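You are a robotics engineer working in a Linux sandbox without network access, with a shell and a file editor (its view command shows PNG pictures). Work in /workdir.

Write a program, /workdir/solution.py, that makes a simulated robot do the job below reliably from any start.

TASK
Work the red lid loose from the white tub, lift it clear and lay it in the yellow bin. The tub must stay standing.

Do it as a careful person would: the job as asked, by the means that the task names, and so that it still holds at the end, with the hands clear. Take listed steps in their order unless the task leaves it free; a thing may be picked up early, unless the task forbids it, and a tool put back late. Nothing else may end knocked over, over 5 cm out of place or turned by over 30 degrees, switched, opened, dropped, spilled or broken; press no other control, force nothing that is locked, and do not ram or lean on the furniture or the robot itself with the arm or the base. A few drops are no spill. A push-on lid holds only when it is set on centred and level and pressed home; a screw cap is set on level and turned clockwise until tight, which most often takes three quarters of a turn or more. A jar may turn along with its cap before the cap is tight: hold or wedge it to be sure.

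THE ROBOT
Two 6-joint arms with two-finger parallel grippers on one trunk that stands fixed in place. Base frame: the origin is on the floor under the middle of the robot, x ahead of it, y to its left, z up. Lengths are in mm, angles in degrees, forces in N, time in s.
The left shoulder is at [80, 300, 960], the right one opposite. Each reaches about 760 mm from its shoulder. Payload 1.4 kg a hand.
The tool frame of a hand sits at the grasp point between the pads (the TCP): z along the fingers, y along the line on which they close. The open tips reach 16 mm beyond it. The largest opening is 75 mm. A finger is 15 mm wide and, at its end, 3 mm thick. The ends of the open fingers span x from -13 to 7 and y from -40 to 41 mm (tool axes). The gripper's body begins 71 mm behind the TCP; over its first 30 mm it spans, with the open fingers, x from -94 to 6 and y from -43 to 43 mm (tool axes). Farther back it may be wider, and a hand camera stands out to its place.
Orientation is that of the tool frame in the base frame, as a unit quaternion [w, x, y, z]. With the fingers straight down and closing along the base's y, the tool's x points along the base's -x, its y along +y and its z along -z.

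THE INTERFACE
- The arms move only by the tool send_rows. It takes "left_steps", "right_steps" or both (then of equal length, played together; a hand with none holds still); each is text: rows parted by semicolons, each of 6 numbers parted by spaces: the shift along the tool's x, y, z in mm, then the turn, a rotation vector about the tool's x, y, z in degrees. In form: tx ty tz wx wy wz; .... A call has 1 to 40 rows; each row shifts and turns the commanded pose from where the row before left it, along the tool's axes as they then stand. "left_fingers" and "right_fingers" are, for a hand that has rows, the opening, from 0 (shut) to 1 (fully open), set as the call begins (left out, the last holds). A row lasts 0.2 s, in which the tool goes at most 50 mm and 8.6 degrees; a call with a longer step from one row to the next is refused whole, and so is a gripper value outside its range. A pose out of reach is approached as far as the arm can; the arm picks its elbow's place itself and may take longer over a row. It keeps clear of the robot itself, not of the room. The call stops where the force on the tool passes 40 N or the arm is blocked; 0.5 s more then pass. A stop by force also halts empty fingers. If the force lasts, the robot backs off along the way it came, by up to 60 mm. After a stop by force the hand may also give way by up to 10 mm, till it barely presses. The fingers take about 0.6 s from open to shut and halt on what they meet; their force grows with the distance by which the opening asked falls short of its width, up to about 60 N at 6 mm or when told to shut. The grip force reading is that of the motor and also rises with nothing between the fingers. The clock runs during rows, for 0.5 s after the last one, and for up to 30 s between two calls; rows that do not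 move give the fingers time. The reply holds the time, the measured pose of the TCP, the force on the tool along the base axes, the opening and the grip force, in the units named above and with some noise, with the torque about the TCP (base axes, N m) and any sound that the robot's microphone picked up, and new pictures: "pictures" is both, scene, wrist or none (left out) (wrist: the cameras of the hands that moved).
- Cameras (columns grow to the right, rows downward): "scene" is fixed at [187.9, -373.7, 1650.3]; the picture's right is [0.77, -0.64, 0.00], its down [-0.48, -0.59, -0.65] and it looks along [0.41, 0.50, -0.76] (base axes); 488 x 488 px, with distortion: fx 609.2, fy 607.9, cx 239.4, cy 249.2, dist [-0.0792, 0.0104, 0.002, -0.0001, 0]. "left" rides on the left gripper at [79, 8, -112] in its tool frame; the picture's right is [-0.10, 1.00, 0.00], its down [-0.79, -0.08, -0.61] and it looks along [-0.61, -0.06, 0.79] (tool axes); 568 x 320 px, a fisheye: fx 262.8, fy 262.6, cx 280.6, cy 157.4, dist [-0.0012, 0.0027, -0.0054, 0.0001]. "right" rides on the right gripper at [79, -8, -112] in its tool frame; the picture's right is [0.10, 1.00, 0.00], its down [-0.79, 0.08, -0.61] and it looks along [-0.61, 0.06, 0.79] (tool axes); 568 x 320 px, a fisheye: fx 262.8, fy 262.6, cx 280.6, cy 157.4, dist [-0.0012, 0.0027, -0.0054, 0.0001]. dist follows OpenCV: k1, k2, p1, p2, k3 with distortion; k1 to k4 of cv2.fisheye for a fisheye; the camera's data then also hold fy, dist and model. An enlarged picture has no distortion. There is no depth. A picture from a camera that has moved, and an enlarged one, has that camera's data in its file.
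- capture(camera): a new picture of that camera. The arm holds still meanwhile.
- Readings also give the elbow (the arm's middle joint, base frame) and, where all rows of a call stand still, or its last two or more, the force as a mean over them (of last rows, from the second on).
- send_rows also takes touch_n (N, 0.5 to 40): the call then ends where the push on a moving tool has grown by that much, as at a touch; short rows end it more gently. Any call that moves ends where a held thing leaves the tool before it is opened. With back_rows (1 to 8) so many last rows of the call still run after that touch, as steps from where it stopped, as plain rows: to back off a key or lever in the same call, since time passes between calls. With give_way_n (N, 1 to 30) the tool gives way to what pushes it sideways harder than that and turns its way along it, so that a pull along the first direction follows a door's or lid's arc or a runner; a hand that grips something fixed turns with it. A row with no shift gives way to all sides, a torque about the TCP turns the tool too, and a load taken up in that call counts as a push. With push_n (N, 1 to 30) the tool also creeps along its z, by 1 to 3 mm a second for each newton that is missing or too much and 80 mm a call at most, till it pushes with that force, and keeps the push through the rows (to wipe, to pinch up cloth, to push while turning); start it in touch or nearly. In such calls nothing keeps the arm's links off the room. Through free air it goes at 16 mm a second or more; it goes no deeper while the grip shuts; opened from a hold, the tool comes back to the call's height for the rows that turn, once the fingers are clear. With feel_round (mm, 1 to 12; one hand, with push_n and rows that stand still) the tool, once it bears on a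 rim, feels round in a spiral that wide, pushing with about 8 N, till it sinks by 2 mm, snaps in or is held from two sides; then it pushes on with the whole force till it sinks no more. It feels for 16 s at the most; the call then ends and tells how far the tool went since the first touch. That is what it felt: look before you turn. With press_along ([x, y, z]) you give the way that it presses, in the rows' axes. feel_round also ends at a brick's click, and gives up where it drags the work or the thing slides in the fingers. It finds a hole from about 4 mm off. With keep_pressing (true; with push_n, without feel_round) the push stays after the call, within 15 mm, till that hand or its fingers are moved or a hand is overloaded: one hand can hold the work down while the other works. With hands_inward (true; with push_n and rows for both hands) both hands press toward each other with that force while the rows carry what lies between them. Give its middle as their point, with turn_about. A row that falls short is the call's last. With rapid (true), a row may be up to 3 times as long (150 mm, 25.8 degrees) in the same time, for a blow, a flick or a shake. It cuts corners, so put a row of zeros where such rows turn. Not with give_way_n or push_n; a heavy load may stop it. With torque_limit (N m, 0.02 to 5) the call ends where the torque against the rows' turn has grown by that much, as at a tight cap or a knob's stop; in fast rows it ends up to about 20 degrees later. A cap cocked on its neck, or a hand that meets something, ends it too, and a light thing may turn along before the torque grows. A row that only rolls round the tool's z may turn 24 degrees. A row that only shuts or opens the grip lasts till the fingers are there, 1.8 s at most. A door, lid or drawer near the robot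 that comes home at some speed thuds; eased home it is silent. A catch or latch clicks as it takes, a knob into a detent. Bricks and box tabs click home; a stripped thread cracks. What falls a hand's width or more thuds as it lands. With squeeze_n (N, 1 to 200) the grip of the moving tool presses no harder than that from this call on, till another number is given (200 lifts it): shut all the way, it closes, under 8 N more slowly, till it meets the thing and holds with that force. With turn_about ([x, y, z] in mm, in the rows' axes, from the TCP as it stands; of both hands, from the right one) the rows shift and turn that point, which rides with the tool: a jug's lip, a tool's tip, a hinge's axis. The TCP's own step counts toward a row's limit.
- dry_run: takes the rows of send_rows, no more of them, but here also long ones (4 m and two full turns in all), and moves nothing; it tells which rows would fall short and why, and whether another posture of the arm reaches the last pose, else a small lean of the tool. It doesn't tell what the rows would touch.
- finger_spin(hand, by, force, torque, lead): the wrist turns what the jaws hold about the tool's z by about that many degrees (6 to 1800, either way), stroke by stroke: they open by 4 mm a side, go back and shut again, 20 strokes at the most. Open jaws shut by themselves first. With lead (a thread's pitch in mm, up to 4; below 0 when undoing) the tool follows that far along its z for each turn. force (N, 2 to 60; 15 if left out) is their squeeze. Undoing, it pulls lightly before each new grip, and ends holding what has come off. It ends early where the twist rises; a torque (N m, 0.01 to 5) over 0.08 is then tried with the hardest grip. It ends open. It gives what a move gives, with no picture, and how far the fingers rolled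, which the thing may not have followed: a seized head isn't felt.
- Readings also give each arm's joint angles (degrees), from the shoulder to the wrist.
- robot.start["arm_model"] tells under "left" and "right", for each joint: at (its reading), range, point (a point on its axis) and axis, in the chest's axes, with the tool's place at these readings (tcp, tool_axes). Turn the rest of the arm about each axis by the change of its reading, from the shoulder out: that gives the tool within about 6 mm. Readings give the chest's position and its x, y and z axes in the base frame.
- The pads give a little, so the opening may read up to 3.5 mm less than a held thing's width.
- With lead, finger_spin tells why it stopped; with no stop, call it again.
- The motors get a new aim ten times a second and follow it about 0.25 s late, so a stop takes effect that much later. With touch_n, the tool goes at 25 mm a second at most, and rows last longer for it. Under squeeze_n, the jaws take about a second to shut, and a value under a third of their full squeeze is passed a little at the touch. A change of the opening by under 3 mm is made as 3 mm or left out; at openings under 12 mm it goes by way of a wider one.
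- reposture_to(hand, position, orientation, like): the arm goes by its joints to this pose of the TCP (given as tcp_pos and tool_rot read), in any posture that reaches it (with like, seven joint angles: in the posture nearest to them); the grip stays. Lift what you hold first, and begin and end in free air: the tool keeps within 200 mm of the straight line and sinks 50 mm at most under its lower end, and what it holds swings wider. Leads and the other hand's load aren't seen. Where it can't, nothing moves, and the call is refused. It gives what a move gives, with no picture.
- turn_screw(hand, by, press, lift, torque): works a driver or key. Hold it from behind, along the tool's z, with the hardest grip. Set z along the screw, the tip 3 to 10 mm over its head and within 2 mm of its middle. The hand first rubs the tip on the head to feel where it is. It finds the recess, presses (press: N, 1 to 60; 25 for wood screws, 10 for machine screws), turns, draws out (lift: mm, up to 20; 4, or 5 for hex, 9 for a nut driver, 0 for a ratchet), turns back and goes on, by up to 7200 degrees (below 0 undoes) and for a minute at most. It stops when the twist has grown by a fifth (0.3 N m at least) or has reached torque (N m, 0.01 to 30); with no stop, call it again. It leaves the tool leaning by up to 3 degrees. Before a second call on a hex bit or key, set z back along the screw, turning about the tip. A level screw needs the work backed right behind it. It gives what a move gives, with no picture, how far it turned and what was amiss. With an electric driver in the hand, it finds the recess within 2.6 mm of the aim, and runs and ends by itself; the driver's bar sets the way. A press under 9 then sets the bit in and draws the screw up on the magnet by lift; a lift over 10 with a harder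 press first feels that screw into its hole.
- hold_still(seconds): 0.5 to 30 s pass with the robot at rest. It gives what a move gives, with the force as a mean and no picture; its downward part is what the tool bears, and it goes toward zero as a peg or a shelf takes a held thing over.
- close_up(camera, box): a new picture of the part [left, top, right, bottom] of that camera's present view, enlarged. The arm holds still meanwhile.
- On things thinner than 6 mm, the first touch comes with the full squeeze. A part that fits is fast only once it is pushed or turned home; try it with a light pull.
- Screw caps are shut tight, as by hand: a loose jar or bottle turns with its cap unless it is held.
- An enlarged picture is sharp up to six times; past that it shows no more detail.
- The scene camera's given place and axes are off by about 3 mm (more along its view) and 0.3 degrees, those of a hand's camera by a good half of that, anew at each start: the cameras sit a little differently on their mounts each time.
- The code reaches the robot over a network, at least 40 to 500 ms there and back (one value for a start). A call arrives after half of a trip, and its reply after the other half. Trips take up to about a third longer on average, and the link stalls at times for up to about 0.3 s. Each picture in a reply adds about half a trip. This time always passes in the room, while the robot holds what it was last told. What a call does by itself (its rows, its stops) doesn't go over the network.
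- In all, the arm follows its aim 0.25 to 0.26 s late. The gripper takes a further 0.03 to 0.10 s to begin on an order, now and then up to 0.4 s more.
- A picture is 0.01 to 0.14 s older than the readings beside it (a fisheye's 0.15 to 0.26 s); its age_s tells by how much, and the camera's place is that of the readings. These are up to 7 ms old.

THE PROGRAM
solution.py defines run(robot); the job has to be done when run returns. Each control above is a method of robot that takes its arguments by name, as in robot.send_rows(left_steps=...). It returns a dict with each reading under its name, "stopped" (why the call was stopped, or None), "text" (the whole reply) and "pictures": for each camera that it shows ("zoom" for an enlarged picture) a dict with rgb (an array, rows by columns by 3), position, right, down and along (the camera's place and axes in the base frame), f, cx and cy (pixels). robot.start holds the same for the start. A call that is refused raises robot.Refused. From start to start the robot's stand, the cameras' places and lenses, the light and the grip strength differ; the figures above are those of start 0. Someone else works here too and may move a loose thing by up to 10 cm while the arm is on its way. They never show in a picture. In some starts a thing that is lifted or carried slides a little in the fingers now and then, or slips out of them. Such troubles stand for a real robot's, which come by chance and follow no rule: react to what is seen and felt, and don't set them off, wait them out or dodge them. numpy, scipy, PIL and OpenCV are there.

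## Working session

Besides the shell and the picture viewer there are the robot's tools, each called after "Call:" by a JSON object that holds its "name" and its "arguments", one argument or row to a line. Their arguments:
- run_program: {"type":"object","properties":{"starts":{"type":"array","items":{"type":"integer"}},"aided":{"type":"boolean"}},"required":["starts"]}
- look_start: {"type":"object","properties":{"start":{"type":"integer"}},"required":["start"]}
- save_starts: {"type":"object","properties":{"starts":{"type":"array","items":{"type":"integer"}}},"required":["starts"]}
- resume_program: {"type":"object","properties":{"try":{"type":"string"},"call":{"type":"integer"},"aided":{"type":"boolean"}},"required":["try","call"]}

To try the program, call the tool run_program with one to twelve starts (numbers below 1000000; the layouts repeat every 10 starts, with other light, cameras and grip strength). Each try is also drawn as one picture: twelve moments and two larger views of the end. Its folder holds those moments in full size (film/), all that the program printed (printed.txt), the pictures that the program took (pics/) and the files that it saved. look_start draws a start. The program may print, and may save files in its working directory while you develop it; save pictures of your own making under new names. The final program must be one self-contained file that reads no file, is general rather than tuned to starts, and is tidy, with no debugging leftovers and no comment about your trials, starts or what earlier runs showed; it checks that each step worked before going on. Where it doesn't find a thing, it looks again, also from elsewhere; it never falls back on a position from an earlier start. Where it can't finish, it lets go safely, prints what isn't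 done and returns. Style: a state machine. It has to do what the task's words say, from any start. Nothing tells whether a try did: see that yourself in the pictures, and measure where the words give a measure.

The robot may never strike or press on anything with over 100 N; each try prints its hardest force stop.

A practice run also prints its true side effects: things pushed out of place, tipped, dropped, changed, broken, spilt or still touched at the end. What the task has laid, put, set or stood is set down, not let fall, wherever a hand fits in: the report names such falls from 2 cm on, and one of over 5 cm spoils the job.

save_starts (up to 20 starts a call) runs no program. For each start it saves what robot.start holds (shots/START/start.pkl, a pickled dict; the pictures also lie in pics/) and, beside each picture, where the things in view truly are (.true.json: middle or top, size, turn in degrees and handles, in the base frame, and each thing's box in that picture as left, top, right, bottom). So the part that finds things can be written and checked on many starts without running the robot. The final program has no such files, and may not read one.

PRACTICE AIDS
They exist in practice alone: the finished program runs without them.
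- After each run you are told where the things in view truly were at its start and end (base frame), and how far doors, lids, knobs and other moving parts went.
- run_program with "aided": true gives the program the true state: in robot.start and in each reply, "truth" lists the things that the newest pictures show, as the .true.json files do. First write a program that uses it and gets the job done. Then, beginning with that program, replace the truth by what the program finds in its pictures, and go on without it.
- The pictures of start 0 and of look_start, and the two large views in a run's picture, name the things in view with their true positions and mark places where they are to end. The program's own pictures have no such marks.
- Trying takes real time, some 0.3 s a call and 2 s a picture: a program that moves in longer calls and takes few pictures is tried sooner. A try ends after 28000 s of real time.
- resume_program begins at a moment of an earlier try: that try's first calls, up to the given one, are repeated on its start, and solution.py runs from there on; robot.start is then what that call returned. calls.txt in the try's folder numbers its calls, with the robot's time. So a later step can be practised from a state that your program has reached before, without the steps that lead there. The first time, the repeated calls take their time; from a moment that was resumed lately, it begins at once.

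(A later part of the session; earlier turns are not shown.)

```bash
cd /workdir; cat src/p4_plan.py src/p5_job.py; cat dev/tail.py dev/x1.py
```

```text
# ---------------------------------------------------------------- planning

PINCH_OPENING = 32.0
PRY_DEPTH = 19.0                     # of the prying tips below the lid's middle
PRY_LEAN = 9.0                       # the lower finger leads the upper one toward the tub by this angle
BRACE_FORCES = (20.0, 24.0, 27.0)


def hand_balls(arm):
    """Balls (x, y, z, radius in tool axes) that stand for the fingers' roots, hand, wrist and camera."""
    balls = [(x, y, z, 12) for x in (-82, -57, -31, -6) for y in (-31, 31) for z in (-81, -93)]
    balls += [(x, y, z, 10) for y in (-22, 22) for x, z in ((-3, -35), (-25, -35), (-3, -58), (-45, -58))]
    balls += [(-44, 0, z, 36) for z in (-125, -165, -205, -245)]
    balls += [(x, 8 * arm.side, -112, r) for x, r in ((20, 8), (45, 8), (79, 16))]
    return np.array(balls, float)


def clearance(arm, pose, bin_pose):
    """The least gap between the hand and the table or the bin, which is taken as a solid block."""
    balls = hand_balls(arm)
    local = (pose.p + balls[:, :3] @ pose.R.T - bin_pose.p) @ bin_pose.R
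    outside = np.abs(local[:, :2]) - (np.array([BIN_LENGTH, BIN_WIDTH]) / 2 - 20)
    beside = np.linalg.norm(np.maximum(outside, 0), axis=1) - 20
    above = local[:, 2] - BIN_HEIGHT
    gaps = np.where((beside > 0) & (above > 0), np.hypot(beside, above), np.maximum(beside, above))
    return float(np.min(np.minimum(gaps, local[:, 2]) - balls[:, 3]))


def joint_room(arm, poses, force=None):
    """The least distance of a joint from its limit in these poses, and in a push from the last one."""
    heading, pitch, roll = hand_angles(poses[0].R)
    joints = np.array([0, 60, 80, pitch - 60, 90 + arm.side * heading, -arm.side * roll], float)
    visited = []
    for pose in poses:
        joints, reached = arm.inverse(arm.aim(pose), joints)
        if not reached:
            return -1.0
        visited.append(joints)
    if force is not None:
        visited.append(arm.pushing(joints, force))
    return float(np.min(np.minimum(np.array(visited) - arm.low, arm.high - np.array(visited))))


class Approach(namedtuple("Approach", "heading pitch roll inward depth")):
    """How a hand meets the tub: its angles, the bearing from its tips to the tub's axis,
    and the depth of its tips below the lid's middle."""

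    @property
    def axes(self):
        return hand_axes(self.heading, self.pitch, self.roll)

    @property
    def corner(self):
        """The corner of the fingertips that comes first to the tub's wall, in tool axes."""
        return np.array([6.0 if self.axes[:, 0] @ bearing(self.inward) > 0 else -4.0, 0.0, 16.0])

    def at(self, lid, gap, rise=0.0):
        """The hand's pose with its tips this far from the tub's wall."""
        tips = lid - bearing(self.inward) * (TUB_TOP_RADIUS - 1.2 + gap) + UP * (rise - self.depth)
        return Pose(tips - self.axes @ self.corner, self.axes)

    def lookout(self, lid):
        """A pose from which the hand's camera sees the whole lid from a little above."""
        axes = hand_axes(self.heading, 4, 90 * np.sign(self.roll))
        return Pose(lid - bearing(self.heading) * 122 + axes[:, 0] * 20 + UP * 42, axes)

    def strain(self, arm, lid, bin_pose):
        """How ill the approach suits this arm and place; infinite where it won't do."""
        poses = [self.lookout(lid), self.at(lid, 20), self.at(lid, -5)]
        gap = min(clearance(arm, pose, bin_pose) for pose in poses)
        if gap < 4:
            return np.inf
        room = joint_room(arm, poses, bearing(self.inward - 10 * arm.side) * BRACE_FORCES[1])
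        if room < 2:
            return np.inf
        return 0.3 * max(0, 10 - room) ** 2 + 0.05 * max(0, 22 - gap) ** 2


def pinch_choices():
    """Level approaches for the hand that takes the rim, each with a cost."""
    for heading, slant in itertools.product(range(10, 61, 5), (15, 25, 35)):
        yield Approach(heading, 0, -90, heading + slant, 0.0), 0.02 * (slant - 20) ** 2


def pry_choices():
    """Approaches for the prying hand, rolled so that its lower finger alone bears on the wall."""
    for side, heading, slant, pitch in itertools.product((1, -1), range(-70, -39, 5), (28, 38), (0, 3)):
        lead = np.sin(np.radians(PRY_LEAN)) + np.sin(np.radians(pitch)) * np.cos(np.radians(slant))
        roll = 90 * side - np.degrees(np.arcsin(lead / np.sin(np.radians(slant))))
        yield Approach(heading, pitch, roll, heading - slant, PRY_DEPTH), pitch + (0 if side > 0 else 8)


def workable(arm, choices, lid, bin_pose):
    rated = [(approach, cost + approach.strain(arm, lid, bin_pose)) for approach, cost in choices]
    return [(approach, cost) for approach, cost in rated if cost < np.inf]


def best_pair(pinches, pries):
    """The cheapest pinch and pry that face each other across the tub, or None."""
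    best, least = None, np.inf
    for (pinch, a), (pry, b) in itertools.product(pinches, pries):
        askew = abs(pry.inward + 180 - pinch.inward)
        cost = a + b + 0.02 * askew ** 2
        if askew <= 38 and cost < least:
            best, least = (pinch, pry), cost
    return best


# ----------------------------------------------------------------- the job

LAY_PITCH, TIP_PITCH, LAST_TILT = 38.0, 60.0, 12.0
LAY_REACH = 88.0                     # from the bin's middle to where the lid's far edge lands
# Hand positions (x, distance to the side, z) and pitches from which to look over the table.
VIEWPOINTS = ((400, 300, 970, 90), (400, 380, 1040, 60), (330, 180, 1040, 60), (300, 430, 980, 90))


def shade(view, area):
    """The colours of an area, without their brightness."""
    colours = view.rgb[area]
    return colours / (colours.sum(axis=1, keepdims=True) + 1)


class Job:
    """The states of the job; each one returns the next, or None when there is no more to do."""

    def __init__(self, robot):
        self.rig = Rig(robot)
        self.left, self.right = self.rig.arms
        self.table = None            # its height
        self.lid = None              # its middle
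        self.bin = None
        self.pinch = self.pry = None
        self.held = None             # the lid's middle in the right hand's axes
        self.tries = 0
        self.done = False

    # -- looking

    def park(self, viewpoint):
        x, y, z, pitch = viewpoint
        self.rig.move({arm: Pose(np.array([x, arm.side * y, z], float),
                                 hand_axes(-arm.side * (90 - pitch), pitch, 0)) for arm in self.rig.arms})

    def sight_lid(self, arm):
        """Finds the level lid with a hand's camera, and learns from it how that hand truly leans."""
        fit = find_lid(self.rig.hand_view(arm), 4)
        if fit is None:
            raise Trouble(f"the {arm.name} camera does not see the lid")
        hand = arm.pose
        arm.skew = hand.R.T @ fit.R @ arm.reading.R
        return hand.p + fit.R.T @ (fit.p - hand.p)

    def follow_lid(self, arm, expected, spread):
        fit = track_lid(self.rig.hand_view(arm), Pose(expected, np.eye(3)), spread, 0.7)
        if fit is None or norm(fit.p - expected) > 15:
            raise Trouble("the lid is not where it was")
        return fit.p

    def tub_foot(self, lid):
        """The colours that the left camera sees where the tub's foot stands."""
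        view = self.rig.hand_view(self.left)
        toward = view.position - lid
        facing = np.degrees(np.arctan2(toward[1], toward[0]))
        points = [lid + bearing(facing + angle) * TUB_FOOT_RADIUS + UP * (height - LID_HEIGHT)
                  for angle in (-25, 0, 25) for height in (10, 24)]
        return shade(view, view.area_of(np.array(points)))

    # -- states

    def survey(self):
        for viewpoint in VIEWPOINTS:
            self.park(viewpoint)
            view = self.rig.scene_view()
            lid = find_lid(view)
            if lid is None:
                continue
            self.table = self.table or lid.p[2] - LID_HEIGHT
            self.lid, self.bin = lid.p, find_bin(view, self.table)
            if self.bin:
                return self.stage
        raise Trouble("the lid or the bin is not to be seen")

    def plan(self):
        pair = best_pair(workable(self.right, pinch_choices(), self.lid, self.bin),
                         workable(self.left, pry_choices(), self.lid, self.bin))
        if pair is None:
            raise Trouble("the hands cannot get at the tub from both sides")
        self.pinch, self.pry = pair

    def stage(self):
        self.plan()
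        lookouts = {self.right: self.pinch.lookout(self.lid), self.left: self.pry.lookout(self.lid)}
        self.rig.move({arm: Pose(pose.p + [-30, arm.side * 20, 50], hand_axes(*hand_angles(pose.R) * [0.7, 7, 0.9]))
                       for arm, pose in lookouts.items()}, widths={self.right: PINCH_OPENING, self.left: 0})
        self.rig.move(lookouts, step=20, wait=1)
        return self.take_rim

    def take_rim(self):
        rig, arm = self.rig, self.right
        self.sight_lid(self.left)
        lid = self.sight_lid(arm)
        if norm(lid - self.lid) > 30:
            raise Trouble("the tub has moved")
        self.bin = self.bin._replace(p=self.bin.p + lid - self.lid)
        self.lid = lid
        self.plan()
        rig.move({arm: self.pinch.lookout(lid), self.left: self.pry.lookout(lid)}, step=15, wait=1)
        lid = self.sight_lid(arm)
        rig.creep(arm, self.pinch.at(lid, 20), stride=30, tolerance=3)
        lid = self.follow_lid(arm, lid, 5)
        rig.creep(arm, self.pinch.at(lid, -4))
        lid = self.follow_lid(arm, lid + bearing(self.pinch.inward) * 4, 5)
        rig.grip(arm, 0, wait=5, squeeze_n=200)
        if not 7 < arm.width < 13.5:
            raise Trouble("the fingers missed the rim")
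        self.lid = self.follow_lid(arm, lid, 5)
        self.held = arm.pose.R.T @ (self.lid - arm.pose.p)
        return self.pry_loose

    def pry_loose(self):
        rig, left, right = self.rig, self.left, self.right
        rig.move({left: self.pry.lookout(self.lid)}, step=15, wait=1, widths={left: 0})
        lid = self.sight_lid(left)
        foot = self.tub_foot(lid)
        rig.creep(left, self.pry.at(lid, 22), stride=30, tolerance=3)
        lid = self.follow_lid(left, lid, 3)
        rig.creep(left, self.pry.at(lid, 0))
        rests = {arm: (arm.joints, arm.reading) for arm in rig.arms}
        across = bearing((self.pinch.inward + self.pry.inward + 180) / 2)
        force = BRACE_FORCES[min(self.tries, len(BRACE_FORCES) - 1)]
        rig.popped = False
        for share in (0.25, 0.6, 1.0):
            rig.brace(rests, {left: -across * force * share, right: (across * force - UP * 4) * share})
        width = 8
        while width < 38 and not rig.popped:
            width += 4
            rig.grip(left, width, wait=1)
        if rig.popped:
            rig.grip(left, width + 6, wait=1)
        rig.send({left: rests[left][1], right: Pose(rests[right][1].p + UP * 6 * rig.popped, rests[right][1].R)},
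                 step=5, swing=1.8)
        rig.move({left: self.pry.at(lid, 22)}, step=8)
        rig.move({left: self.pry.lookout(lid)}, step=15, wait=1, widths={left: 0})
        self.tries += 1
        if not rig.popped:
            if self.tries >= 4:
                raise Trouble("the lid does not come loose")
            return self.pry_loose
        start = right.pose
        rig.creep(right, Pose(start.p + UP * 40, start.R), stride=14, tolerance=4)
        now = self.tub_foot(lid)
        if np.mean(np.linalg.norm(now - np.median(foot, axis=0), axis=1) < 0.04) < 0.5:
            rig.creep(right, start, stride=14)
            return self.pry_loose
        return self.carry

    def laying(self, height, pitch=LAY_PITCH):
        """The hand's pose in which the held lid's far edge is this high over the bin's floor."""
        along = self.bin.R[:, 0]
        axes = hand_axes(np.degrees(np.arctan2(along[1], along[0])), pitch, -90)
        edge = self.bin.p + along * LAY_REACH + UP * (BIN_FLOOR + height)
        return Pose(edge - axes @ (self.held + [0, LID_THICKNESS / 2, LID_RADIUS]), axes)

    def carry(self):
        rig, arm = self.rig, self.right
        start = arm.pose
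        rig.move({arm: Pose(start.p + UP * 25, start.R)}, step=15)
        rig.move({arm: self.laying(105)}, step=20, swing=4, wait=1)
        return self.lay

    def lay(self):
        rig, arm = self.rig, self.right
        seen = find_bin(rig.hand_view(arm), self.bin.p[2], 1.0)
        other = find_bin(rig.scene_view(), self.table)
        self.bin = Pose(seen.p, turn([0, 0, turn_vector(seen.R)[2]]))
        rig.creep(arm, self.laying(60), stride=25, tolerance=3)
        rig.creep(arm, self.laying(-2), stride=12, tolerance=2)
        down = self.laying(0)
        along = self.bin.R[:, 0]
        heading = hand_angles(down.R)[0]
        chord = self.held[2] + LID_RADIUS - 10
        far_edge = down.p + down.R @ [0, LID_THICKNESS / 2, self.held[2] + LID_RADIUS]
        for share in (0.25, 0.5, 0.75, 1.0):
            tilt = np.radians(LAY_PITCH + share * (LAST_TILT - LAY_PITCH))
            axes = hand_axes(heading, LAY_PITCH + share * (TIP_PITCH - LAY_PITCH), -90)
            width, depth = 12 + share * 18, 6 + share * 8
            near_edge = far_edge + chord * (UP * np.sin(tilt) - along * np.cos(tilt))
            pose = Pose(near_edge - axes @ [0, width / 2, 16 - depth], axes)
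            rig.send({arm: arm.aim_ahead(pose)}, step=4, swing=1.5, widths={arm: width})
        rig.move({arm: Pose(pose.p - pose.R[:, 2] * 30, pose.R)}, step=5)
        rig.move({arm: Pose(pose.p - pose.R[:, 2] * 60 + UP * 80, pose.R)}, step=20)
        self.done = True


def run(robot):
    job = Job(robot)
    state = job.survey
    while state:
        state = state()


# ======== DEV ONLY ========
import pickle,inspect
np.set_printoptions(precision=1,suppress=True,linewidth=200)
class Spy:
    def __init__(s,r):
        s.r=r; s.start=dict(r.start); s.Refused=r.Refused; s.n=0; s.truth={}; s.o=''; s.cam={}
        if 'arm_model' not in s.start:
            z=pickle.load(open('/workdir/shots/0/start.pkl','rb'))
            for k in('arm_model','chest position','chest axes'): s.start.setdefault(k,z[k])
        s.tr(r.start)
    def tr(s,rep):
        tr=rep.get('truth')
        if not tr: return
        for t in (tr['things'] if isinstance(tr,dict) else tr): s.truth[t['name']]=t
        o=''
        for k in('stock tub','stock tub lid','dispatch bin'):
            t=s.truth.get(k)
            if t: o+=f" {k[-3:]} {np.array(t['centre'],int)} t{t.get('tilt')} y{t.get('yaw'):.0f}"
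        if o!=s.o: print('           T',o)
        s.o=o
    def __getattr__(s,name):
        def call(**kw):
            rep=getattr(s.r,name)(**kw); s.n+=1
            who=[f.function for f in inspect.stack()[1:6] if f.function not in('send','call','run','_run','<module>')][:2]
            if name=='send_rows':
                for a in JOB.rig.arms:
                    h=a.name
                    if h+'_steps' in kw:
                        a.read(rep)
                        print(f"[{s.n}] {rep['t']:.0f}s {'<'.join(who)} {h[0]} p{a.pose.p} a{hand_angles(a.pose.R)} e{a.reading.p-a.command.p} F{np.array(rep[h+'_force'])} w{a.width} g{rep[h+'_gripper_force']:.0f}")
            else: print(f"[{s.n}] {name} {kw} {'<'.join(who)}")
            if rep.get('stopped'): print('     STOP',rep['stopped'])
            for l in rep['text'].split('\n'):
                if l.startswith('heard') or 'reach' in l or 'left the' in l or 'slip' in l: print('     |',l[:300])
            s.tr(rep)
            return rep
        return call
def _wrap(name):
    f=globals()[name]
    def g(*a,**k):
        r=f(*a,**k)
        print('        ',name,'None' if r is None else f"{r.p} rot{turn_vector(r.R)} cost {r.cost:.1f} mis {r.misfit:.2f} seen {r.seen:.2f}")
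        return r
    globals()[name]=g
for _n in('find_lid','track_lid','find_bin'): _wrap(_n)
_plan=Job.plan
def _p(s):
    _plan(s); print('   PLAN',np.array(s.pinch),np.array(s.pry),'skew',turn_vector(s.right.skew),turn_vector(s.left.skew))
Job.plan=_p
_init=Job.__init__
def _i(s,r):
    global JOB
    JOB=s; _init(s,r)
Job.__init__=_i
_run=run
def run(robot):
    _run(Spy(robot))
def run(robot):
    r=Spy(robot); job=Job(r); rig=job.rig; L=job.left
    Z='0 0 0 0 0 0; 0 0 0 0 0 0'
    for w in (0,12,20,28,36):
        if w: rig.note(r.send_rows(left_steps=Z,left_fingers=w/75))
        v=rig.hand_view(L); f=track_lid(v,Pose(np.array([597,105,899.]),np.eye(3)),5,3)
        if f: print('   lid in tool',L.pose.R.T@(f.p-L.pose.p),'up',np.round(L.pose.R.T@f.R[:,2],3).tolist())
        r.close_up(camera='left',box=[210,60,350,200])
    r.close_up(camera='scene',box=[160,200,280,320])
```

```bash
cd /workdir; ls runs/012_start0/pics runs/007_start0 runs/007_start0/pics; cat runs/007_start0/printed.txt | head -120; cat dev/e5.py; cat dev/mont.py
```

```text
runs/007_start0:
calls.txt
film
film.png
pics
printed.txt
solution.py

runs/007_start0/pics:
000_left.json
000_left.png
000_right.json
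000_right.png
000_scene.json
000_scene.png
006_right.json
006_right.png
008_right.json
008_right.png
009_left.json
009_left.png
015_left.json
015_left.png
017_left.json
017_left.png
020_left.json
020_left.png
024_left.json
024_left.png
025_right.json
025_right.png
026_zoom.json
026_zoom.png

runs/012_start0/pics:
042_left.json
042_left.png
043_zoom.json
043_zoom.png
046_left.json
046_left.png
047_zoom.json
047_zoom.png
049_left.json
049_left.png
050_zoom.json
050_zoom.png
052_left.json
052_left.png
053_zoom.json
053_zoom.png
056_left.json
056_left.png
057_zoom.json
057_zoom.png
058_zoom.json
058_zoom.png
[1] t1.3 up l p[397.6 298.9 952.6] e[-2.4 -1.1 -7.4] r[ 0.1  1.1 -0. ] F[-4.4 -0.8 -3.6] T[-0.02, -0.08, 0.03] w75.0 g0.1
[1] t1.3 up r p[ 399.6 -300.5  954.2] e[-0.4 -0.5 -5.8] r[-0.  1. -0.] F[-1.2  0.6 -2.4] T[-0.02, -0.05, -0.03] w75.0 g0.0
          tub [600. 100. 850.] tilt 0 yaw 90.0  lid [600. 100. 898.] tilt 0 yaw 90.0 
[2] t5.9 travel l p[572.7 249.4 969.3] e[-2.5 -0.5 -0.7] r[0.7 0.6 0. ] F[ 0.6 -0.2  0.6] T[0.05, 0.05, 0.07] w0.0 g46.4
[2] t5.9 travel r p[496.2 -32.4 976.3] e[ 1.2 -2.5  6.3] r[ 0.5 -0.4 -0.6] F[-2.7 -1.9  2.2] T[0.04, 0.09, -0.08] w33.3 g0.1
[3] t8.2 travel l p[605.2 211.8 933.2] e[1.4 1.9 3.2] r[ 0.2 -0.   0.4] F[-9.6 -1.2  4.1] T[0.02, 0.05, 0.1] w0.0 g45.7
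[3] t8.2 travel r p[538.1  -4.3 932.4] e[-1.9 -0.4  2.4] r[ 0.1  0.2 -0.1] F[-4.6 -1.1  4.1] T[-0.01, 0.06, -0.03] w33.3 g0.0
[4] t10.2 pre l p[602.7 208.8 880. ] e[0.2 1.9 3.8] r[0.1 0.1 0.1] F[-5.5 -0.4  4.4] T[0.01, 0.08, 0.03] w0.0 g45.9
[4] t10.2 pre r p[549.2  11.1 900.2] e[-0.8 -2.3  1.2] r[0.  0.4 0.4] F[-3.8 -2.3  4.4] T[-0.01, 0.07, 0.02] w33.3 g0.0
[5] t12.6 in r p[560.6  30.6 905.4] e[-0.4 -1.9  6.4] r[ 0.4 -0.6  0.3] F[-4.  -3.   3.1] T[0.02, -0.05, 0.06] w33.3 g0.1
          tub [602. 103. 850.] tilt 0 yaw 90.0  lid [602. 103. 898.] tilt 0 yaw 90.0 
[6] t15.1 shut r p[560.5  30.9 905.5] e[-0.5 -1.6  6.5] r[ 0.4 -0.6  0.3] F[-1.7 -1.3  2.3] T[0.06, 0.15, 0.03] w10.0 g60.1
          tub [604. 104. 852.] tilt 2 yaw 90.0  lid [602. 104. 900.] tilt 2 yaw 90.0 
[7] t17.4 touch l p[604.8 189.2 880.2] e[-0.8  2.3  4. ] r[ 0.1 -0.1 -0.3] F[-4.8  0.1  2.6] T[0.02, 0.02, -0.08] w0.0 g46.1
          tub [604. 104. 852.] tilt 2 yaw 90.0  lid [602. 105. 900.] tilt 2 yaw 90.0 
[8] t20.0 N5 l p[603.2 185.7 880.3] e[10.2 16.2  2. ] r[-0.1 -0.   3.6] F[-1.9  3.2  0.3] T[0.0, -0.06, 0.1] w0.0 g45.6
[8] t20.0 N5 r p[558.8  33.8 905.4] e[ 12.2 -14.4  16.5] r[ 1.3 -2.5 -3.5] F[-2.4 -4.6  3.4] T[0.03, 0.12, -0.05] w10.0 g60.2
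          tub [604. 105. 852.] tilt 2 yaw 90.0  lid [602. 106. 900.] tilt 2 yaw 90.0 
      moved left [-1.6 -3.5  0.1] [-0.  -0.  -0.7]
      moved right [-1.7  2.7  2.7] [0.2 0.1 0.4]
[9] t22.6 N10 l p[601.9 183.6 879.9] e[21.3 32.6  3.4] r[-0.1  0.2  7.4] F[2.1 8.3 0.7] T[0.0, 0.01, 0.14] w0.0 g46.1
[9] t22.6 N10 r p[557.8  35.4 904.7] e[ 26.3 -28.5  29.4] r[ 2.4 -4.9 -7.1] F[-3.7 -8.2  4.2] T[0.08, 0.18, -0.11] w10.0 g60.3
          tub [603. 105. 852.] tilt 2 yaw 90.0  lid [602. 106. 900.] tilt 2 yaw 90.0 
      moved left [-2.9 -5.6 -0.3] [-0.   0.1 -1. ]
      moved right [-2.7  4.3  2. ] [0.3 0.3 0.6]
[10] t25.2 N15 l p[601.5 181.9 879.8] e[34.  48.3  5. ] r[-0.   0.  11.4] F[ 2.5 12.5  0.6] T[0.03, 0.02, 0.15] w0.0 g46.3
[10] t25.2 N15 r p[556.7  36.6 904.3] e[ 41.2 -41.7  41.9] r[  3.6  -7.3 -10.5] F[ -4.8 -12.7   5. ] T[0.18, 0.09, -0.13] w10.0 g60.4
      moved left [-3.3 -7.3 -0.4] [-0.  -0.  -1.2]
      moved right [-3.8  5.5  1.6] [0.4 0.6 0.9]
[11] t27.4 w12 l p[601.6 182.  882.8] e[34.1 48.4  8. ] r[-0.1 -0.6 11.5] F[ 2.8 11.9  0.2] T[0.05, 0.03, 0.18] w11.8 g0.1
          tub [603. 105. 852.] tilt 2 yaw 91.0  lid [602. 106. 899.] tilt 2 yaw 91.0 
[12] t29.2 w16 l p[602.4 182.  883.8] e[34.9 48.4  9. ] r[-0.3 -0.5 11.6] F[ 3.6 11.4  1. ] T[-0.02, -0.02, 0.16] w14.8 g0.0
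[13] t30.9 w20 l p[601.9 182.3 882.1] e[34.4 48.7  7.3] r[-0.  -0.8 11.6] F[ 4.6 12.3  0.1] T[-0.01, -0.02, 0.16] w19.3 g0.1
          tub [603. 105. 852.] tilt 2 yaw 91.0  lid [602. 106. 899.] tilt 2 yaw 90.0 
[14] t32.7 w24 l p[601.6 182.4 882.4] e[34.1 48.8  7.6] r[-0.1 -0.9 11.5] F[ 3.8 12.7  0.3] T[0.16, 0.07, 0.15] w24.1 g0.0
     | heard: pop
          tub [602. 105. 852.] tilt 2 yaw 91.0  lid [602. 106. 901.] tilt 2 yaw 90.0 
[15] t34.5 w28 l p[602.  182.3 883. ] e[34.5 48.7  8.2] r[ 0.2 -1.1 11.4] F[ 5.7 12.1 -0.7] T[0.03, -0.04, 0.14] w27.8 g0.1
          tub [602. 105. 852.] tilt 2 yaw 91.0  lid [602. 106. 903.] tilt 2 yaw 90.0 
[16] t36.3 w32 l p[601.  182.5 883.6] e[33.5 48.9  8.8] r[-0.3 -0.9 11.4] F[ 2.4 11.9  0.2] T[0.03, -0.08, 0.16] w31.2 g0.1
          tub [602. 104. 852.] tilt 3 yaw 91.0  lid [602. 106. 905.] tilt 3 yaw 90.0 
[17] t38.1 w36 l p[601.  182.4 883.9] e[33.5 48.8  9.1] r[-0.2 -1.  11.3] F[ 2.1 12.2  0.8] T[0.05, -0.09, 0.16] w35.7 g0.1
          tub [602. 104. 853.] tilt 3 yaw 92.0  lid [602. 106. 906.] tilt 4 yaw 90.0 
def run(robot):
    b=Bot(robot)
    T=np.array(b.truth['stock tub']['centre']); T[2]=800
    b.go({'left':([400,300,960],None),'right':([400,-300,960],None)},tag='up')
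    RL=frame(-68,0,-107); ul=unit(-92)
    RR=frame(60,0,-90); ur=unit(60)
    tipL=RL@np.array([6,0,16.])
    travel(b,{'left':(T-ul*150+[-30,0,170],frame(-41,25,-85)),'right':(T-ur*150+[-30,0,170],frame(36,25,-72))},fingers={'right':.45,'left':0})
    travel(b,{'left':(T-ul*110+Z(130),RL),'right':(T-ur*120+Z(130),RR)})
    b.go({'left':(T-ul*90-tipL+Z(78),RL),'right':(T-ur*100+Z(99),RR)},tag='pre',mm=10)
    nudge(b,{'right':ur*22},mm=3,tag='in',pictures='wrist')
    b.go({'right':(None,None)},fingers={'right':0},still=6,tag='shut',pictures='wrist')
    T=np.array(b.truth['stock tub']['centre']); T[2]=800
    b.go({'left':(T-ul*66-tipL+Z(78),RL)},tag='touch',mm=3,pictures='wrist')
    base={h:b.meas(h) for h in('left','right')}
    base['right']=(base['right'][0]-Z(3),base['right'][1])
    d=unit(74)
    for N in (5,10,15):
        b.go({'left':loaded(b,'left',*base['left'],-d*N),'right':loaded(b,'right',*base['right'],d*N-Z(N*.3))},mm=4,deg=1.5,still=2,tag='N%d'%N)
        for h in base: print('      moved',h,b.meas(h)[0]-base[h][0],np.degrees(Rot.from_matrix(b.meas(h)[1]@base[h][1].T).as_rotvec()))
    b.take(robot.capture(camera='left'))
    for w in (12,16,20,24,28,32,36):
        rep=b.go({'left':(None,None)},fingers={'left':w/75},still=3,tag='w%d'%w,pictures='wrist' if w in(16,24,36) else 'none')
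    b.take(robot.capture(camera='right'))
    b.zoom(T+Z(60),90)
import sys, cv2, numpy as np, glob, os
def mont(files,out,cols=3,h=420):
    ims=[]
    for f in files:
        im=cv2.imread(f); s=h/im.shape[0]; im=cv2.resize(im,None,fx=s,fy=s,interpolation=cv2.INTER_CUBIC if s>1 else cv2.INTER_AREA)
        cv2.putText(im,os.path.basename(f)[:-4],(4,14),0,.5,(0,255,0),1); ims.append(im)
    rows=[np.hstack(ims[i:i+cols]) for i in range(0,len(ims),cols)]
    W=max(r.shape[1] for r in rows)
    cv2.imwrite(out,np.vstack([np.pad(r,((0,0),(0,W-r.shape[1]),(0,0))) for r in rows]))
if __name__=='__main__':
    mont(sys.argv[3:],'/workdir/view/v.png',int(sys.argv[1]),int(sys.argv[2]))
```

```bash
cd /workdir; cat runs/011_start0/printed.txt; cat runs/011_start0/calls.txt | head -60
```

```text
           T  tub [600 100 850] t0 y90 lid [600 100 898] t0 y90 bin [ 640 -170  840] t0 y90
[1] 1s move<park l p[398.7 298.6 964.9] a[ 0.  89.3  0.2] e[-1.3 -1.4 -5.1] F[-1.8 -1.2 -2.9] w75.0 g0
[1] 1s move<park r p[ 399.6 -300.4  965.3] a[ 0.  89.1 -0.3] e[-0.4 -0.4 -4.7] F[-5.1  0.4 -3.2] w75.0 g0
[2] capture {'camera': 'scene'} scene_view<survey
         find_lid [589.4  96.9 905. ] rot[-0.4  0.7  0. ] cost 2.4 mis 0.19 seen 0.99
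         find_bin [ 629.4 -172.1  807.1] rot[0.  0.  0.1] cost 1.3 mis 0.08 seen 0.73
   PLAN [ 50.   0. -90.  75.   0.] [-60.    0.   75.3 -98.   19. ] skew [0. 0. 0.] [0. 0. 0.]
[3] 7s move<stage l p[ 516.7  232.9 1002.4] a[-41.7  27.8  81.3] e[1.  0.4 5.4] F[ 0.2 -1.3  4.4] w0.0 g46
[3] 7s move<stage r p[ 497.1  -32.4 1002.5] a[ 34.8  27.7 -80.6] e[ 0.8 -3.   5.5] F[-2.3 -1.6  1.5] w32.2 g0
[4] 9s move<stage l p[545.1 211.5 946.7] a[-59.9   4.5  89.9] e[-0.6 -1.  -0.3] F[-3.3 -0.8  1.6] w0.0 g46
[4] 9s move<stage r p[524.6 -10.1 948.5] a[ 50.    4.3 -89.5] e[-1.7 -0.7  1.5] F[-3.2 -0.6  2.9] w32.2 g0
[5] capture {'camera': 'left'} hand_view<sight_lid
         find_lid [596.2 104.5 900.8] rot[-0.3  1.3  0. ] cost 5.3 mis 0.28 seen 0.99
[6] capture {'camera': 'right'} hand_view<sight_lid
         find_lid [598.2  98.4 909.2] rot[3.5 1.7 0. ] cost 3.4 mis 0.16 seen 0.97
   PLAN [ 50.   0. -90.  75.   0.] [-55.    0.   75.3 -93.   19. ] skew [ 1.6 -0.3  3.5] [ 0.4 -0.1 -1.3]
[7] 11s move<take_rim l p[546.7 208.5 940.8] a[-55.5   4.5  89.5] e[ 0.9  1.3 -6. ] F[ 3.   0.5 -2.7] w0.0 g46
[7] 11s move<take_rim r p[533.9 -11.3 947.3] a[ 50.    4.4 -90.3] e[-2.4 -0.8  0.5] F[-3.1 -1.3  1.8] w32.2 g0
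[8] capture {'camera': 'right'} hand_view<sight_lid
         find_lid [599.6  97.7 904.3] rot[0.4 0.3 0. ] cost 5.7 mis 0.30 seen 0.96
[9] 13s creep<take_rim r p[552.3  -3.1 927.1] a[ 49.8   2.  -90.5] e[-2.6  0.7  2.1] F[-5.2 -0.6  3.6] w32.2 g0
[10] 14s creep<take_rim r p[570.4   1.4 904.1] a[ 50.    0.5 -89.8] e[-3.3  0.   2.4] F[-3.5 -1.8  3.2] w32.2 g0
[11] capture {'camera': 'right'} hand_view<follow_lid
         track_lid [597.9  95.1 904.5] rot[-0.1 -0.4  0. ] cost 4.7 mis 0.23 seen 1.02
[12] 16s creep<take_rim r p[573.9   6.1 904.1] a[ 50.3  -0.3 -90. ] e[-1.  -0.7  2.3] F[-4.6 -2.9  5.3] w32.2 g0
[13] 17s creep<take_rim r p[572.5  10.8 903. ] a[ 50.1   0.  -89.7] e[-1.4 -2.1  0.9] F[-3.5 -2.8  0.5] w32.2 g0
[14] 19s creep<take_rim r p[574.8  17.8 907.3] a[ 50.2  -0.2 -90. ] e[-0.7 -1.9  3.8] F[-3.4 -1.8  1.8] w32.2 g0
[15] 20s creep<take_rim r p[575.8  23.3 906.8] a[ 49.7  -0.4 -89.9] e[-0.3 -1.6  6.1] F[-4.2 -2.5  3. ] w32.2 g0
           T  tub [600 102 850] t0 y90 lid [600 102 898] t0 y90 bin [ 640 -170  840] t0 y90
[16] 21s creep<take_rim r p[575.9  23.5 904.3] a[ 49.8   0.2 -89.9] e[ 0.2 -1.1  5.8] F[-0.8  0.  -1.7] w32.2 g0
[17] capture {'camera': 'right'} hand_view<follow_lid
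         track_lid [596.3  99.4 905.1] rot[-0.1 -0.5  0. ] cost 4.3 mis 0.21 seen 1.01
[18] 24s grip<take_rim r p[575.9  23.5 904.2] a[ 49.8   0.2 -89.9] e[ 0.2 -1.1  5.7] F[-3.1  0.   2.3] w9.9 g60
           T  tub [601 103 850] t0 y90 lid [601 103 898] t0 y90 bin [ 640 -170  840] t0 y90
[19] capture {'camera': 'right'} hand_view<follow_lid
         track_lid [596.4  99.1 905.6] rot[ 0.5 -0.   0. ] cost 14.0 mis 0.47 seen 1.04
[20] 25s move<pry_loose l p[544.8 210.2 942.5] a[-55.3   4.5  89.5] e[ 2.  -0.3 -5.1] F[ 3.6 -0.2 -2.3] w0.0 g46
[21] capture {'camera': 'left'} hand_view<sight_lid
         find_lid [597.6 108.5 903.7] rot[-0.3  0.8  0. ] cost 8.7 mis 0.41 seen 0.99
[22] capture {'camera': 'left'} hand_view<tub_foot
[23] 28s creep<pry_loose l p[559.1 210.6 929.4] a[-54.8   2.7  85.6] e[-0.9  0.4  1.3] F[-3.8  0.2  2.2] w0.0 g46
           T  tub [601 103 851] t0 y90 lid [601 103 898] t0 y90 bin [ 640 -170  840] t0 y90
[24] 29s creep<pry_loose l p[579.5 209.8 904.2] a[-55.1   1.5  80.6] e[-0.7  0.7  2.1] F[-2.7  0.6  2.3] w0.0 g46
[25] 30s creep<pry_loose l p[596.6 209.4 883.4] a[-55.   -0.4  75.4] e[-0.7  0.9  1.5] F[-1.3  0.2 -1. ] w0.0 g46
           T  tub [600 103 851] t0 y90 lid [601 103 898] t0 y90 bin [ 640 -170  840] t0 y90
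[26] capture {'camera': 'left'} hand_view<follow_lid
         track_lid [596.6 107.4 899.4] rot[-0.2  0.2  0. ] cost 36.4 mis 0.34 seen 0.23
[27] 32s creep<pry_loose l p[596.4 204.7 883.3] a[-55.1  -0.4  75.4] e[-0.3  2.1  2.4] F[-0.6  1.3  1.3] w0.0 g46
           T  tub [600 103 851] t1 y90 lid [601 103 898] t1 y90 bin [ 640 -170  840] t0 y90
[28] 33s creep<pry_loose l p[596.2 197.3 882.6] a[-55.3  -0.3  75.3] e[0.7 1.8 3.7] F[0.7 0.5 1.2] w0.0 g46
[29] 34s creep<pry_loose l p[594.6 192.1 880.3] a[-54.9  -0.1  75.3] e[0.7 2.1 3.6] F[ 2.4  1.1 -0.8] w0.0 g46
[30] 36s creep<pry_loose l p[594.1 185.3 879.8] a[-55.   -0.1  75.2] e[0.8 1.4 4.1] F[2.4 1.6 1.1] w0.0 g46
[31] 38s brace<pry_loose l p[592.3 182.9 877. ] a[-55.5   0.4  74.7] e[12.8 25.6 -1.5] F[ 0.9  4.  -1.6] w0.0 g46
[31] 38s brace<pry_loose r p[573.9  26.5 904.7] a[ 50.5   0.  -90.2] e[ 14.3 -21.3   9. ] F[-0.7 -3.7  1. ] w9.9 g60
           T  tub [600 104 850] t0 y90 lid [600 104 898] t0 y90 bin [ 640 -170  840] t0 y90
[32] 41s brace<pry_loose l p[590.5 179.6 874.9] a[-56.    0.6  73.7] e[34.6 58.6 -1.8] F[1.7 9.9 1. ] w0.0 g46
[32] 41s brace<pry_loose r p[571.7  29.6 904.6] a[ 51.2   0.2 -90.2] e[ 37.9 -49.6  21.1] F[ -0.5 -11.6   2.1] w9.9 g60
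           T  tub [599 105 850] t0 y90 lid [599 105 898] t0 y90 bin [ 640 -170  840] t0 y90
[33] 44s brace<pry_loose l p[589.1 175.9 873.4] a[-56.6   0.7  73.5] e[64.3 91.7 -1.6] F[ 1.1 17.5  1. ] w0.0 g46
[33] 44s brace<pry_loose r p[569.3  33.3 904.5] a[ 51.9   0.  -90.3] e[ 68.5 -78.1  34.4] F[ -1.7 -15.9   3. ] w9.9 g60
           T  tub [598 105 850] t0 y91 lid [598 105 898] t0 y91 bin [ 640 -170  840] t0 y90
[34] 45s grip<pry_loose l p[589.6 176.9 873.7] a[-56.5   0.6  73.8] e[64.8 92.7 -1.3] F[ 1.  17.1  0. ] w11.8 g0
[35] 46s grip<pry_loose l p[589.4 177.  871.9] a[-56.5   1.   73.6] e[64.6 92.8 -3.1] F[ 2.8 16.5 -0.9] w15.8 g0
[36] 48s grip<pry_loose l p[589.4 177.2 871.9] a[-56.5   1.   73.6] e[64.6 93.  -3.1] F[ 3.2 16.8 -1.6] w19.5 g0
           T  tub [598 105 850] t0 y91 lid [598 106 898] t0 y91 bin [ 640 -170  840] t0 y90
[37] 49s grip<pry_loose l p[589.5 177.4 871.9] a[-56.5   1.   73.8] e[64.7 93.2 -3.1] F[ 3.  17.1 -0.8] w23.4 g0
[38] 50s grip<pry_loose l p[589.7 177.4 872.2] a[-56.5   0.9  74.2] e[64.9 93.2 -2.8] F[ 2.8 17.6 -0.7] w28.2 g0
[39] 51s grip<pry_loose l p[589.3 177.6 871.4] a[-56.4   0.8  74.1] e[64.5 93.4 -3.6] F[ 2.9 17.8 -0.1] w31.9 g0
           T  tub [597 106 851] t1 y91 lid [598 106 898] t1 y91 bin [ 640 -170  840] t0 y90
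[40] 52s grip<pry_loose l p[589.3 177.5 869.3] a[-56.5   1.3  73.9] e[64.5 93.3 -5.7] F[ 3.8 18.2 -1.6] w35.9 g0
           T  tub [597 106 851] t1 y91 lid [597 106 899] t1 y91 bin [ 640 -170  840] t0 y90
[41] 54s grip<pry_loose l p[588.8 177.7 867.7] a[-56.3   1.4  73.8] e[64.  93.5 -7.3] F[ 5.2 17.3 -1.2] w39.8 g0
           T  tub [596 106 851] t1 y91 lid [597 106 899] t1 y91 bin [ 640 -170  840] t0 y90
[42] 60s pry_loose l p[591.7 187.2 871.6] a[-54.8   0.8  74. ] e[-2.4  1.9 -8.2] F[-0.9 -0.2 -1.7] w39.8 g0
[42] 60s pry_loose r p[573.5  24.  906.1] a[ 50.5  -0.2 -90.4] e[-2.5  0.2  1.6] F[-0.8 -1.6 -0.3] w9.9 g60
           T  tub [596 105 851] t1 y91 lid [596 105 899] t1 y91 bin [ 640 -170  840] t0 y90
[43] 61s move<pry_loose l p[591.5 207.4 871.7] a[-54.8   0.8  74. ] e[-3.6 -0.5 -7.6] F[-0.4 -0.9 -1.4] w39.9 g0
           T  tub [595 105 851] t1 y91 lid [596 105 899] t1 y91 bin [ 640 -170  840] t0 y90
[44] 63s move<pry_loose l p[544.1 216.7 937.8] a[-54.8   4.1  89.5] e[ 1.  -2.1 -3.6] F[ 3.   0.1 -3.3] w0.0 g46
[45] 64s move<pry_loose l p[543.6 210.5 945.2] a[-55.    3.8  89.9] e[ 0.8 -0.  -2.4] F[ 2.  -0.2 -2.8] w0.0 g46
[46] capture {'camera': 'left'} hand_view<sight_lid
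         find_lid [593.1 107.7 903.9] rot[-0.7  0.4  0. ] cost 9.4 mis 0.40 seen 0.99
[47] capture {'camera': 'left'} hand_view<tub_foot
[48] 66s creep<pry_loose l p[558.3 210.4 926.9] a[-54.8   3.2  85.7] e[-0.5  0.5  0.1] F[ 0.4  1.6 -0.5] w0.0 g46
[49] 68s creep<pry_loose l p[574.3 209.8 903.9] a[-54.9   1.5  80.1] e[-2.   0.9  0.3] F[-2.8  0.7  3. ] w0.0 g46
           T  tub [596 105 851] t1 y91 lid [596 105 899] t1 y91 bin [ 640 -170  840] t0 y90
[50] 69s creep<pry_loose l p[591.3 209.  884.3] a[-55.   -0.2  75.5] e[-2.5  1.2  1.8] F[-4.3  0.6  6.1] w0.0 g46
[51] capture {'camera': 'left'} hand_view<follow_lid
         track_lid [591.7 107.2 899. ] rot[-0.1  0.3  0. ] cost 40.8 mis 0.30 seen 0.22
[52] 70s creep<pry_loose l p[591.3 204.6 883.5] a[-55.4  -0.2  75.5] e[-2.   1.5  2.1] F[-0.1  1.3  0.7] w0.0 g46
[53] 72s creep<pry_loose l p[591.7 198.7 882. ] a[-55.   -0.1  75.4] e[-0.7  0.5  1.9] F[ 0.1  0.9 -0.7] w0.0 g46
[54] 73s creep<pry_loose l p[591.9 195.4 882.6] a[-55.   -0.2  75.5] e[1.3 0.9 3.4] F[0.5 0.7 2.1] w0.0 g46
[55] 74s creep<pry_loose l p[590.  190.7 880.5] a[-55.2  -0.1  75.3] e[1.8 1.2 3.9] F[ 1.4 -0.4  2. ] w0.0 g46
[56] 75s creep<pry_loose l p[589.3 186.7 879.7] a[-54.9  -0.1  75.3] e[2.1 2.2 4.7] F[0.  0.6 1.1] w0.0 g46
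[57] 76s creep<pry_loose l p[589.4 186.5 879.3] a[-54.7  -0.2  75.3] e[2.4 3.  5. ] F[0.8 1.5 2.3] w0.0 g46
[58] 79s brace<pry_loose l p[586.2 183.3 875.3] a[-55.2   0.4  74.4] e[14.4 29.9 -2.2] F[ 0.6  5.2 -1.1] w0.0 g46
[58] 79s brace<pry_loose r p[571.6  27.8 906. ] a[ 51.1  -0.2 -90.4] e[ 17.2 -24.7   8.2] F[ 0.3 -4.9  0.9] w9.9 g60
           T  tub [596 105 851] t1 y91 lid [597 105 899] t1 y91 bin [ 640 -170  840] t0 y90
[59] 82s brace<pry_loose l p[584.8 179.3 872.4] a[-55.8   0.8  73.5] e[42.2 67.9 -2.9] F[ 2.3 13.1  0. ] w0.0 g46
[59] 82s brace<pry_loose r p[568.6  31.6 906.1] a[ 52.3  -0.2 -90.4] e[ 45.3 -57.6  19.6] F[ -2.1 -13.8   1.9] w9.9 g60
           T  tub [594 106 851] t1 y92 lid [595 106 899] t1 y92 bin [ 640 -170  840] t0 y90
[60] 86s brace<pry_loose l p[588.5 185.6 863.9] a[-52.8   2.1  72.5] e[ 84.7 115.4  -9.1] F[-0.7  1.1  0.9] w0.0 g46
[60] 86s brace<pry_loose r p[570.3  29.  908.1] a[ 50.4  -0.6 -90.9] e[ 87.3 -97.1  33.9] F[-1.2 -1.8  0.3] w9.9 g60
     STOP stopped in row 13 (left hand): the arm was blocked (hand on something outside); the commanded pose is now the measured one
           T  tub [595 107 853] t1 y91 lid [595 108 901] t1 y91 bin [ 640 -170  840] t0 y90
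Traceback (most recent call last):
  File "solution.py", line 783, in run
    _run(Spy(robot))
    ~~~~^^^^^^^^^^^^
  File "solution.py", line 724, in run
    state = state()
  File "solution.py", line 658, in pry_loose
    rig.brace(rests, {left: -across * force * share, right: (across * force - UP * 4) * share})
    ~~~~~~~~~^^^^^^^^^^^^^^^^^^^^^^^^^^^^^^^^^^^^^^^^^^^^^^^^^^^^^^^^^^^^^^^^^^^^^^^^^^^^^^^^^^
  File "solution.py", line 415, in brace
    self.send(commands, step=5, swing=1.8, wait=1)
    ~~~~~~~~~^^^^^^^^^^^^^^^^^^^^^^^^^^^^^^^^^^^^^
  File "solution.py", line 391, in send
    raise Trouble(f"a move ended early ({reply['stopped'] or 'out of reach'})")
<run_path>.Trouble: a move ended early (stopped in row 13 (left hand): the arm was blocked (hand on something outside); the commanded pose is now the measured one)
1 1.3 s send_rows
2 1.6 s capture
3 6.7 s send_rows
4 8.9 s send_rows
5 9.2 s capture
6 9.7 s capture
7 11.2 s send_rows
8 11.6 s capture
9 12.9 s send_rows
10 14.4 s send_rows
11 14.7 s capture
12 16.1 s send_rows
13 17.4 s send_rows
14 18.6 s send_rows
15 19.9 s send_rows
16 20.9 s send_rows
17 21.4 s capture
18 23.7 s send_rows
19 24.0 s capture
20 25.4 s send_rows
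21 25.7 s capture
22 26.1 s capture
23 27.5 s send_rows
24 28.9 s send_rows
25 30.2 s send_rows
26 30.6 s capture
27 31.9 s send_rows
28 33.2 s send_rows
29 34.4 s send_rows
30 35.6 s send_rows
31 38.0 s send_rows
32 40.8 s send_rows
33 43.8 s send_rows
34 45.1 s send_rows
35 46.5 s send_rows
36 47.7 s send_rows
37 48.9 s send_rows
38 50.1 s send_rows
39 51.3 s send_rows
40 52.5 s send_rows
41 53.7 s send_rows
42 59.5 s send_rows
43 60.9 s send_rows
44 63.1 s send_rows
45 64.3 s send_rows
46 64.6 s capture
47 65.1 s capture
48 66.4 s send_rows
49 67.7 s send_rows
50 68.9 s send_rows
51 69.2 s capture
52 70.5 s send_rows
53 71.7 s send_rows
54 72.9 s send_rows
55 74.1 s send_rows
56 75.3 s send_rows
57 76.3 s send_rows
58 79.0 s send_rows
59 82.2 s send_rows
60 86.1 s send_rows
```

```bash
cd /workdir; cat runs/012_start0/printed.txt; python3 dev/mont.py 3 400 runs/012_start0/pics/*zoom.png
```

```text
           T  tub [598 105 850] t0 y91 lid [598 105 898] t0 y91 bin [ 640 -170  840] t0 y90
[1] capture {'camera': 'left'} hand_view<_run_code
         track_lid [588.2 100.5 896. ] rot[2.1 0.1 0. ] cost 31.6 mis 0.41 seen 0.23
   lid in tool [-47.3   9.4  62.3] up [-0.336, 0.942, 0.011]
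[2] close_up {'camera': 'left', 'box': [210, 60, 350, 200]} _run_code<_run_module_as_main
[3] 46s _run_code<_run_module_as_main l p[589.7 176.7 873.8] a[-56.9   1.1  71.6] e[0.7 0.8 0.5] F[ 3.1 17.   0.6] w11.8 g0
[4] capture {'camera': 'left'} hand_view<_run_code
         track_lid [587.1 101.5 897.9] rot[0.7 0.7 0. ] cost 34.2 mis 0.24 seen 0.18
   lid in tool [-49.   10.4  61. ] up [-0.311, 0.95, -0.003]
[5] close_up {'camera': 'left', 'box': [210, 60, 350, 200]} _run_code<_run_module_as_main
[6] 48s _run_code<_run_module_as_main l p[589.4 177.  871.8] a[-56.8   1.5  71.6] e[ 0.4  1.1 -1.5] F[ 3.1 17.9 -0.5] w19.6 g0
           T  tub [598 105 850] t0 y91 lid [598 106 898] t0 y91 bin [ 640 -170  840] t0 y90
[7] capture {'camera': 'left'} hand_view<_run_code
         track_lid [587.3 101.5 898.1] rot[0.3 0.7 0. ] cost 31.5 mis 0.26 seen 0.17
   lid in tool [-49.8  12.9  61.3] up [-0.309, 0.951, -0.016]
[8] close_up {'camera': 'left', 'box': [210, 60, 350, 200]} _run_code<_run_module_as_main
[9] 51s _run_code<_run_module_as_main l p[589.5 177.5 871.9] a[-56.8   1.5  71.7] e[ 0.5  1.6 -1.4] F[ 3.5 18.  -0.1] w27.4 g0
           T  tub [598 106 850] t0 y91 lid [598 106 898] t0 y91 bin [ 640 -170  840] t0 y90
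[10] capture {'camera': 'left'} hand_view<_run_code
         track_lid [586.8 101.6 898.3] rot[0.3 0.8 0. ] cost 41.1 mis 0.33 seen 0.14
   lid in tool [-50.4  12.9  61.3] up [-0.305, 0.952, -0.014]
[11] close_up {'camera': 'left', 'box': [210, 60, 350, 200]} _run_code<_run_module_as_main
[12] 53s _run_code<_run_module_as_main l p[589.5 177.5 869.8] a[-56.8   1.7  72. ] e[ 0.5  1.6 -3.5] F[ 3.  17.  -1.5] w35.4 g0
           T  tub [597 106 851] t1 y91 lid [597 106 898] t1 y91 bin [ 640 -170  840] t0 y90
[13] capture {'camera': 'left'} hand_view<_run_code
         track_lid None
[14] close_up {'camera': 'left', 'box': [210, 60, 350, 200]} _run_code<_run_module_as_main
[15] close_up {'camera': 'scene', 'box': [160, 200, 280, 320]} _run_code<_run_module_as_main
```

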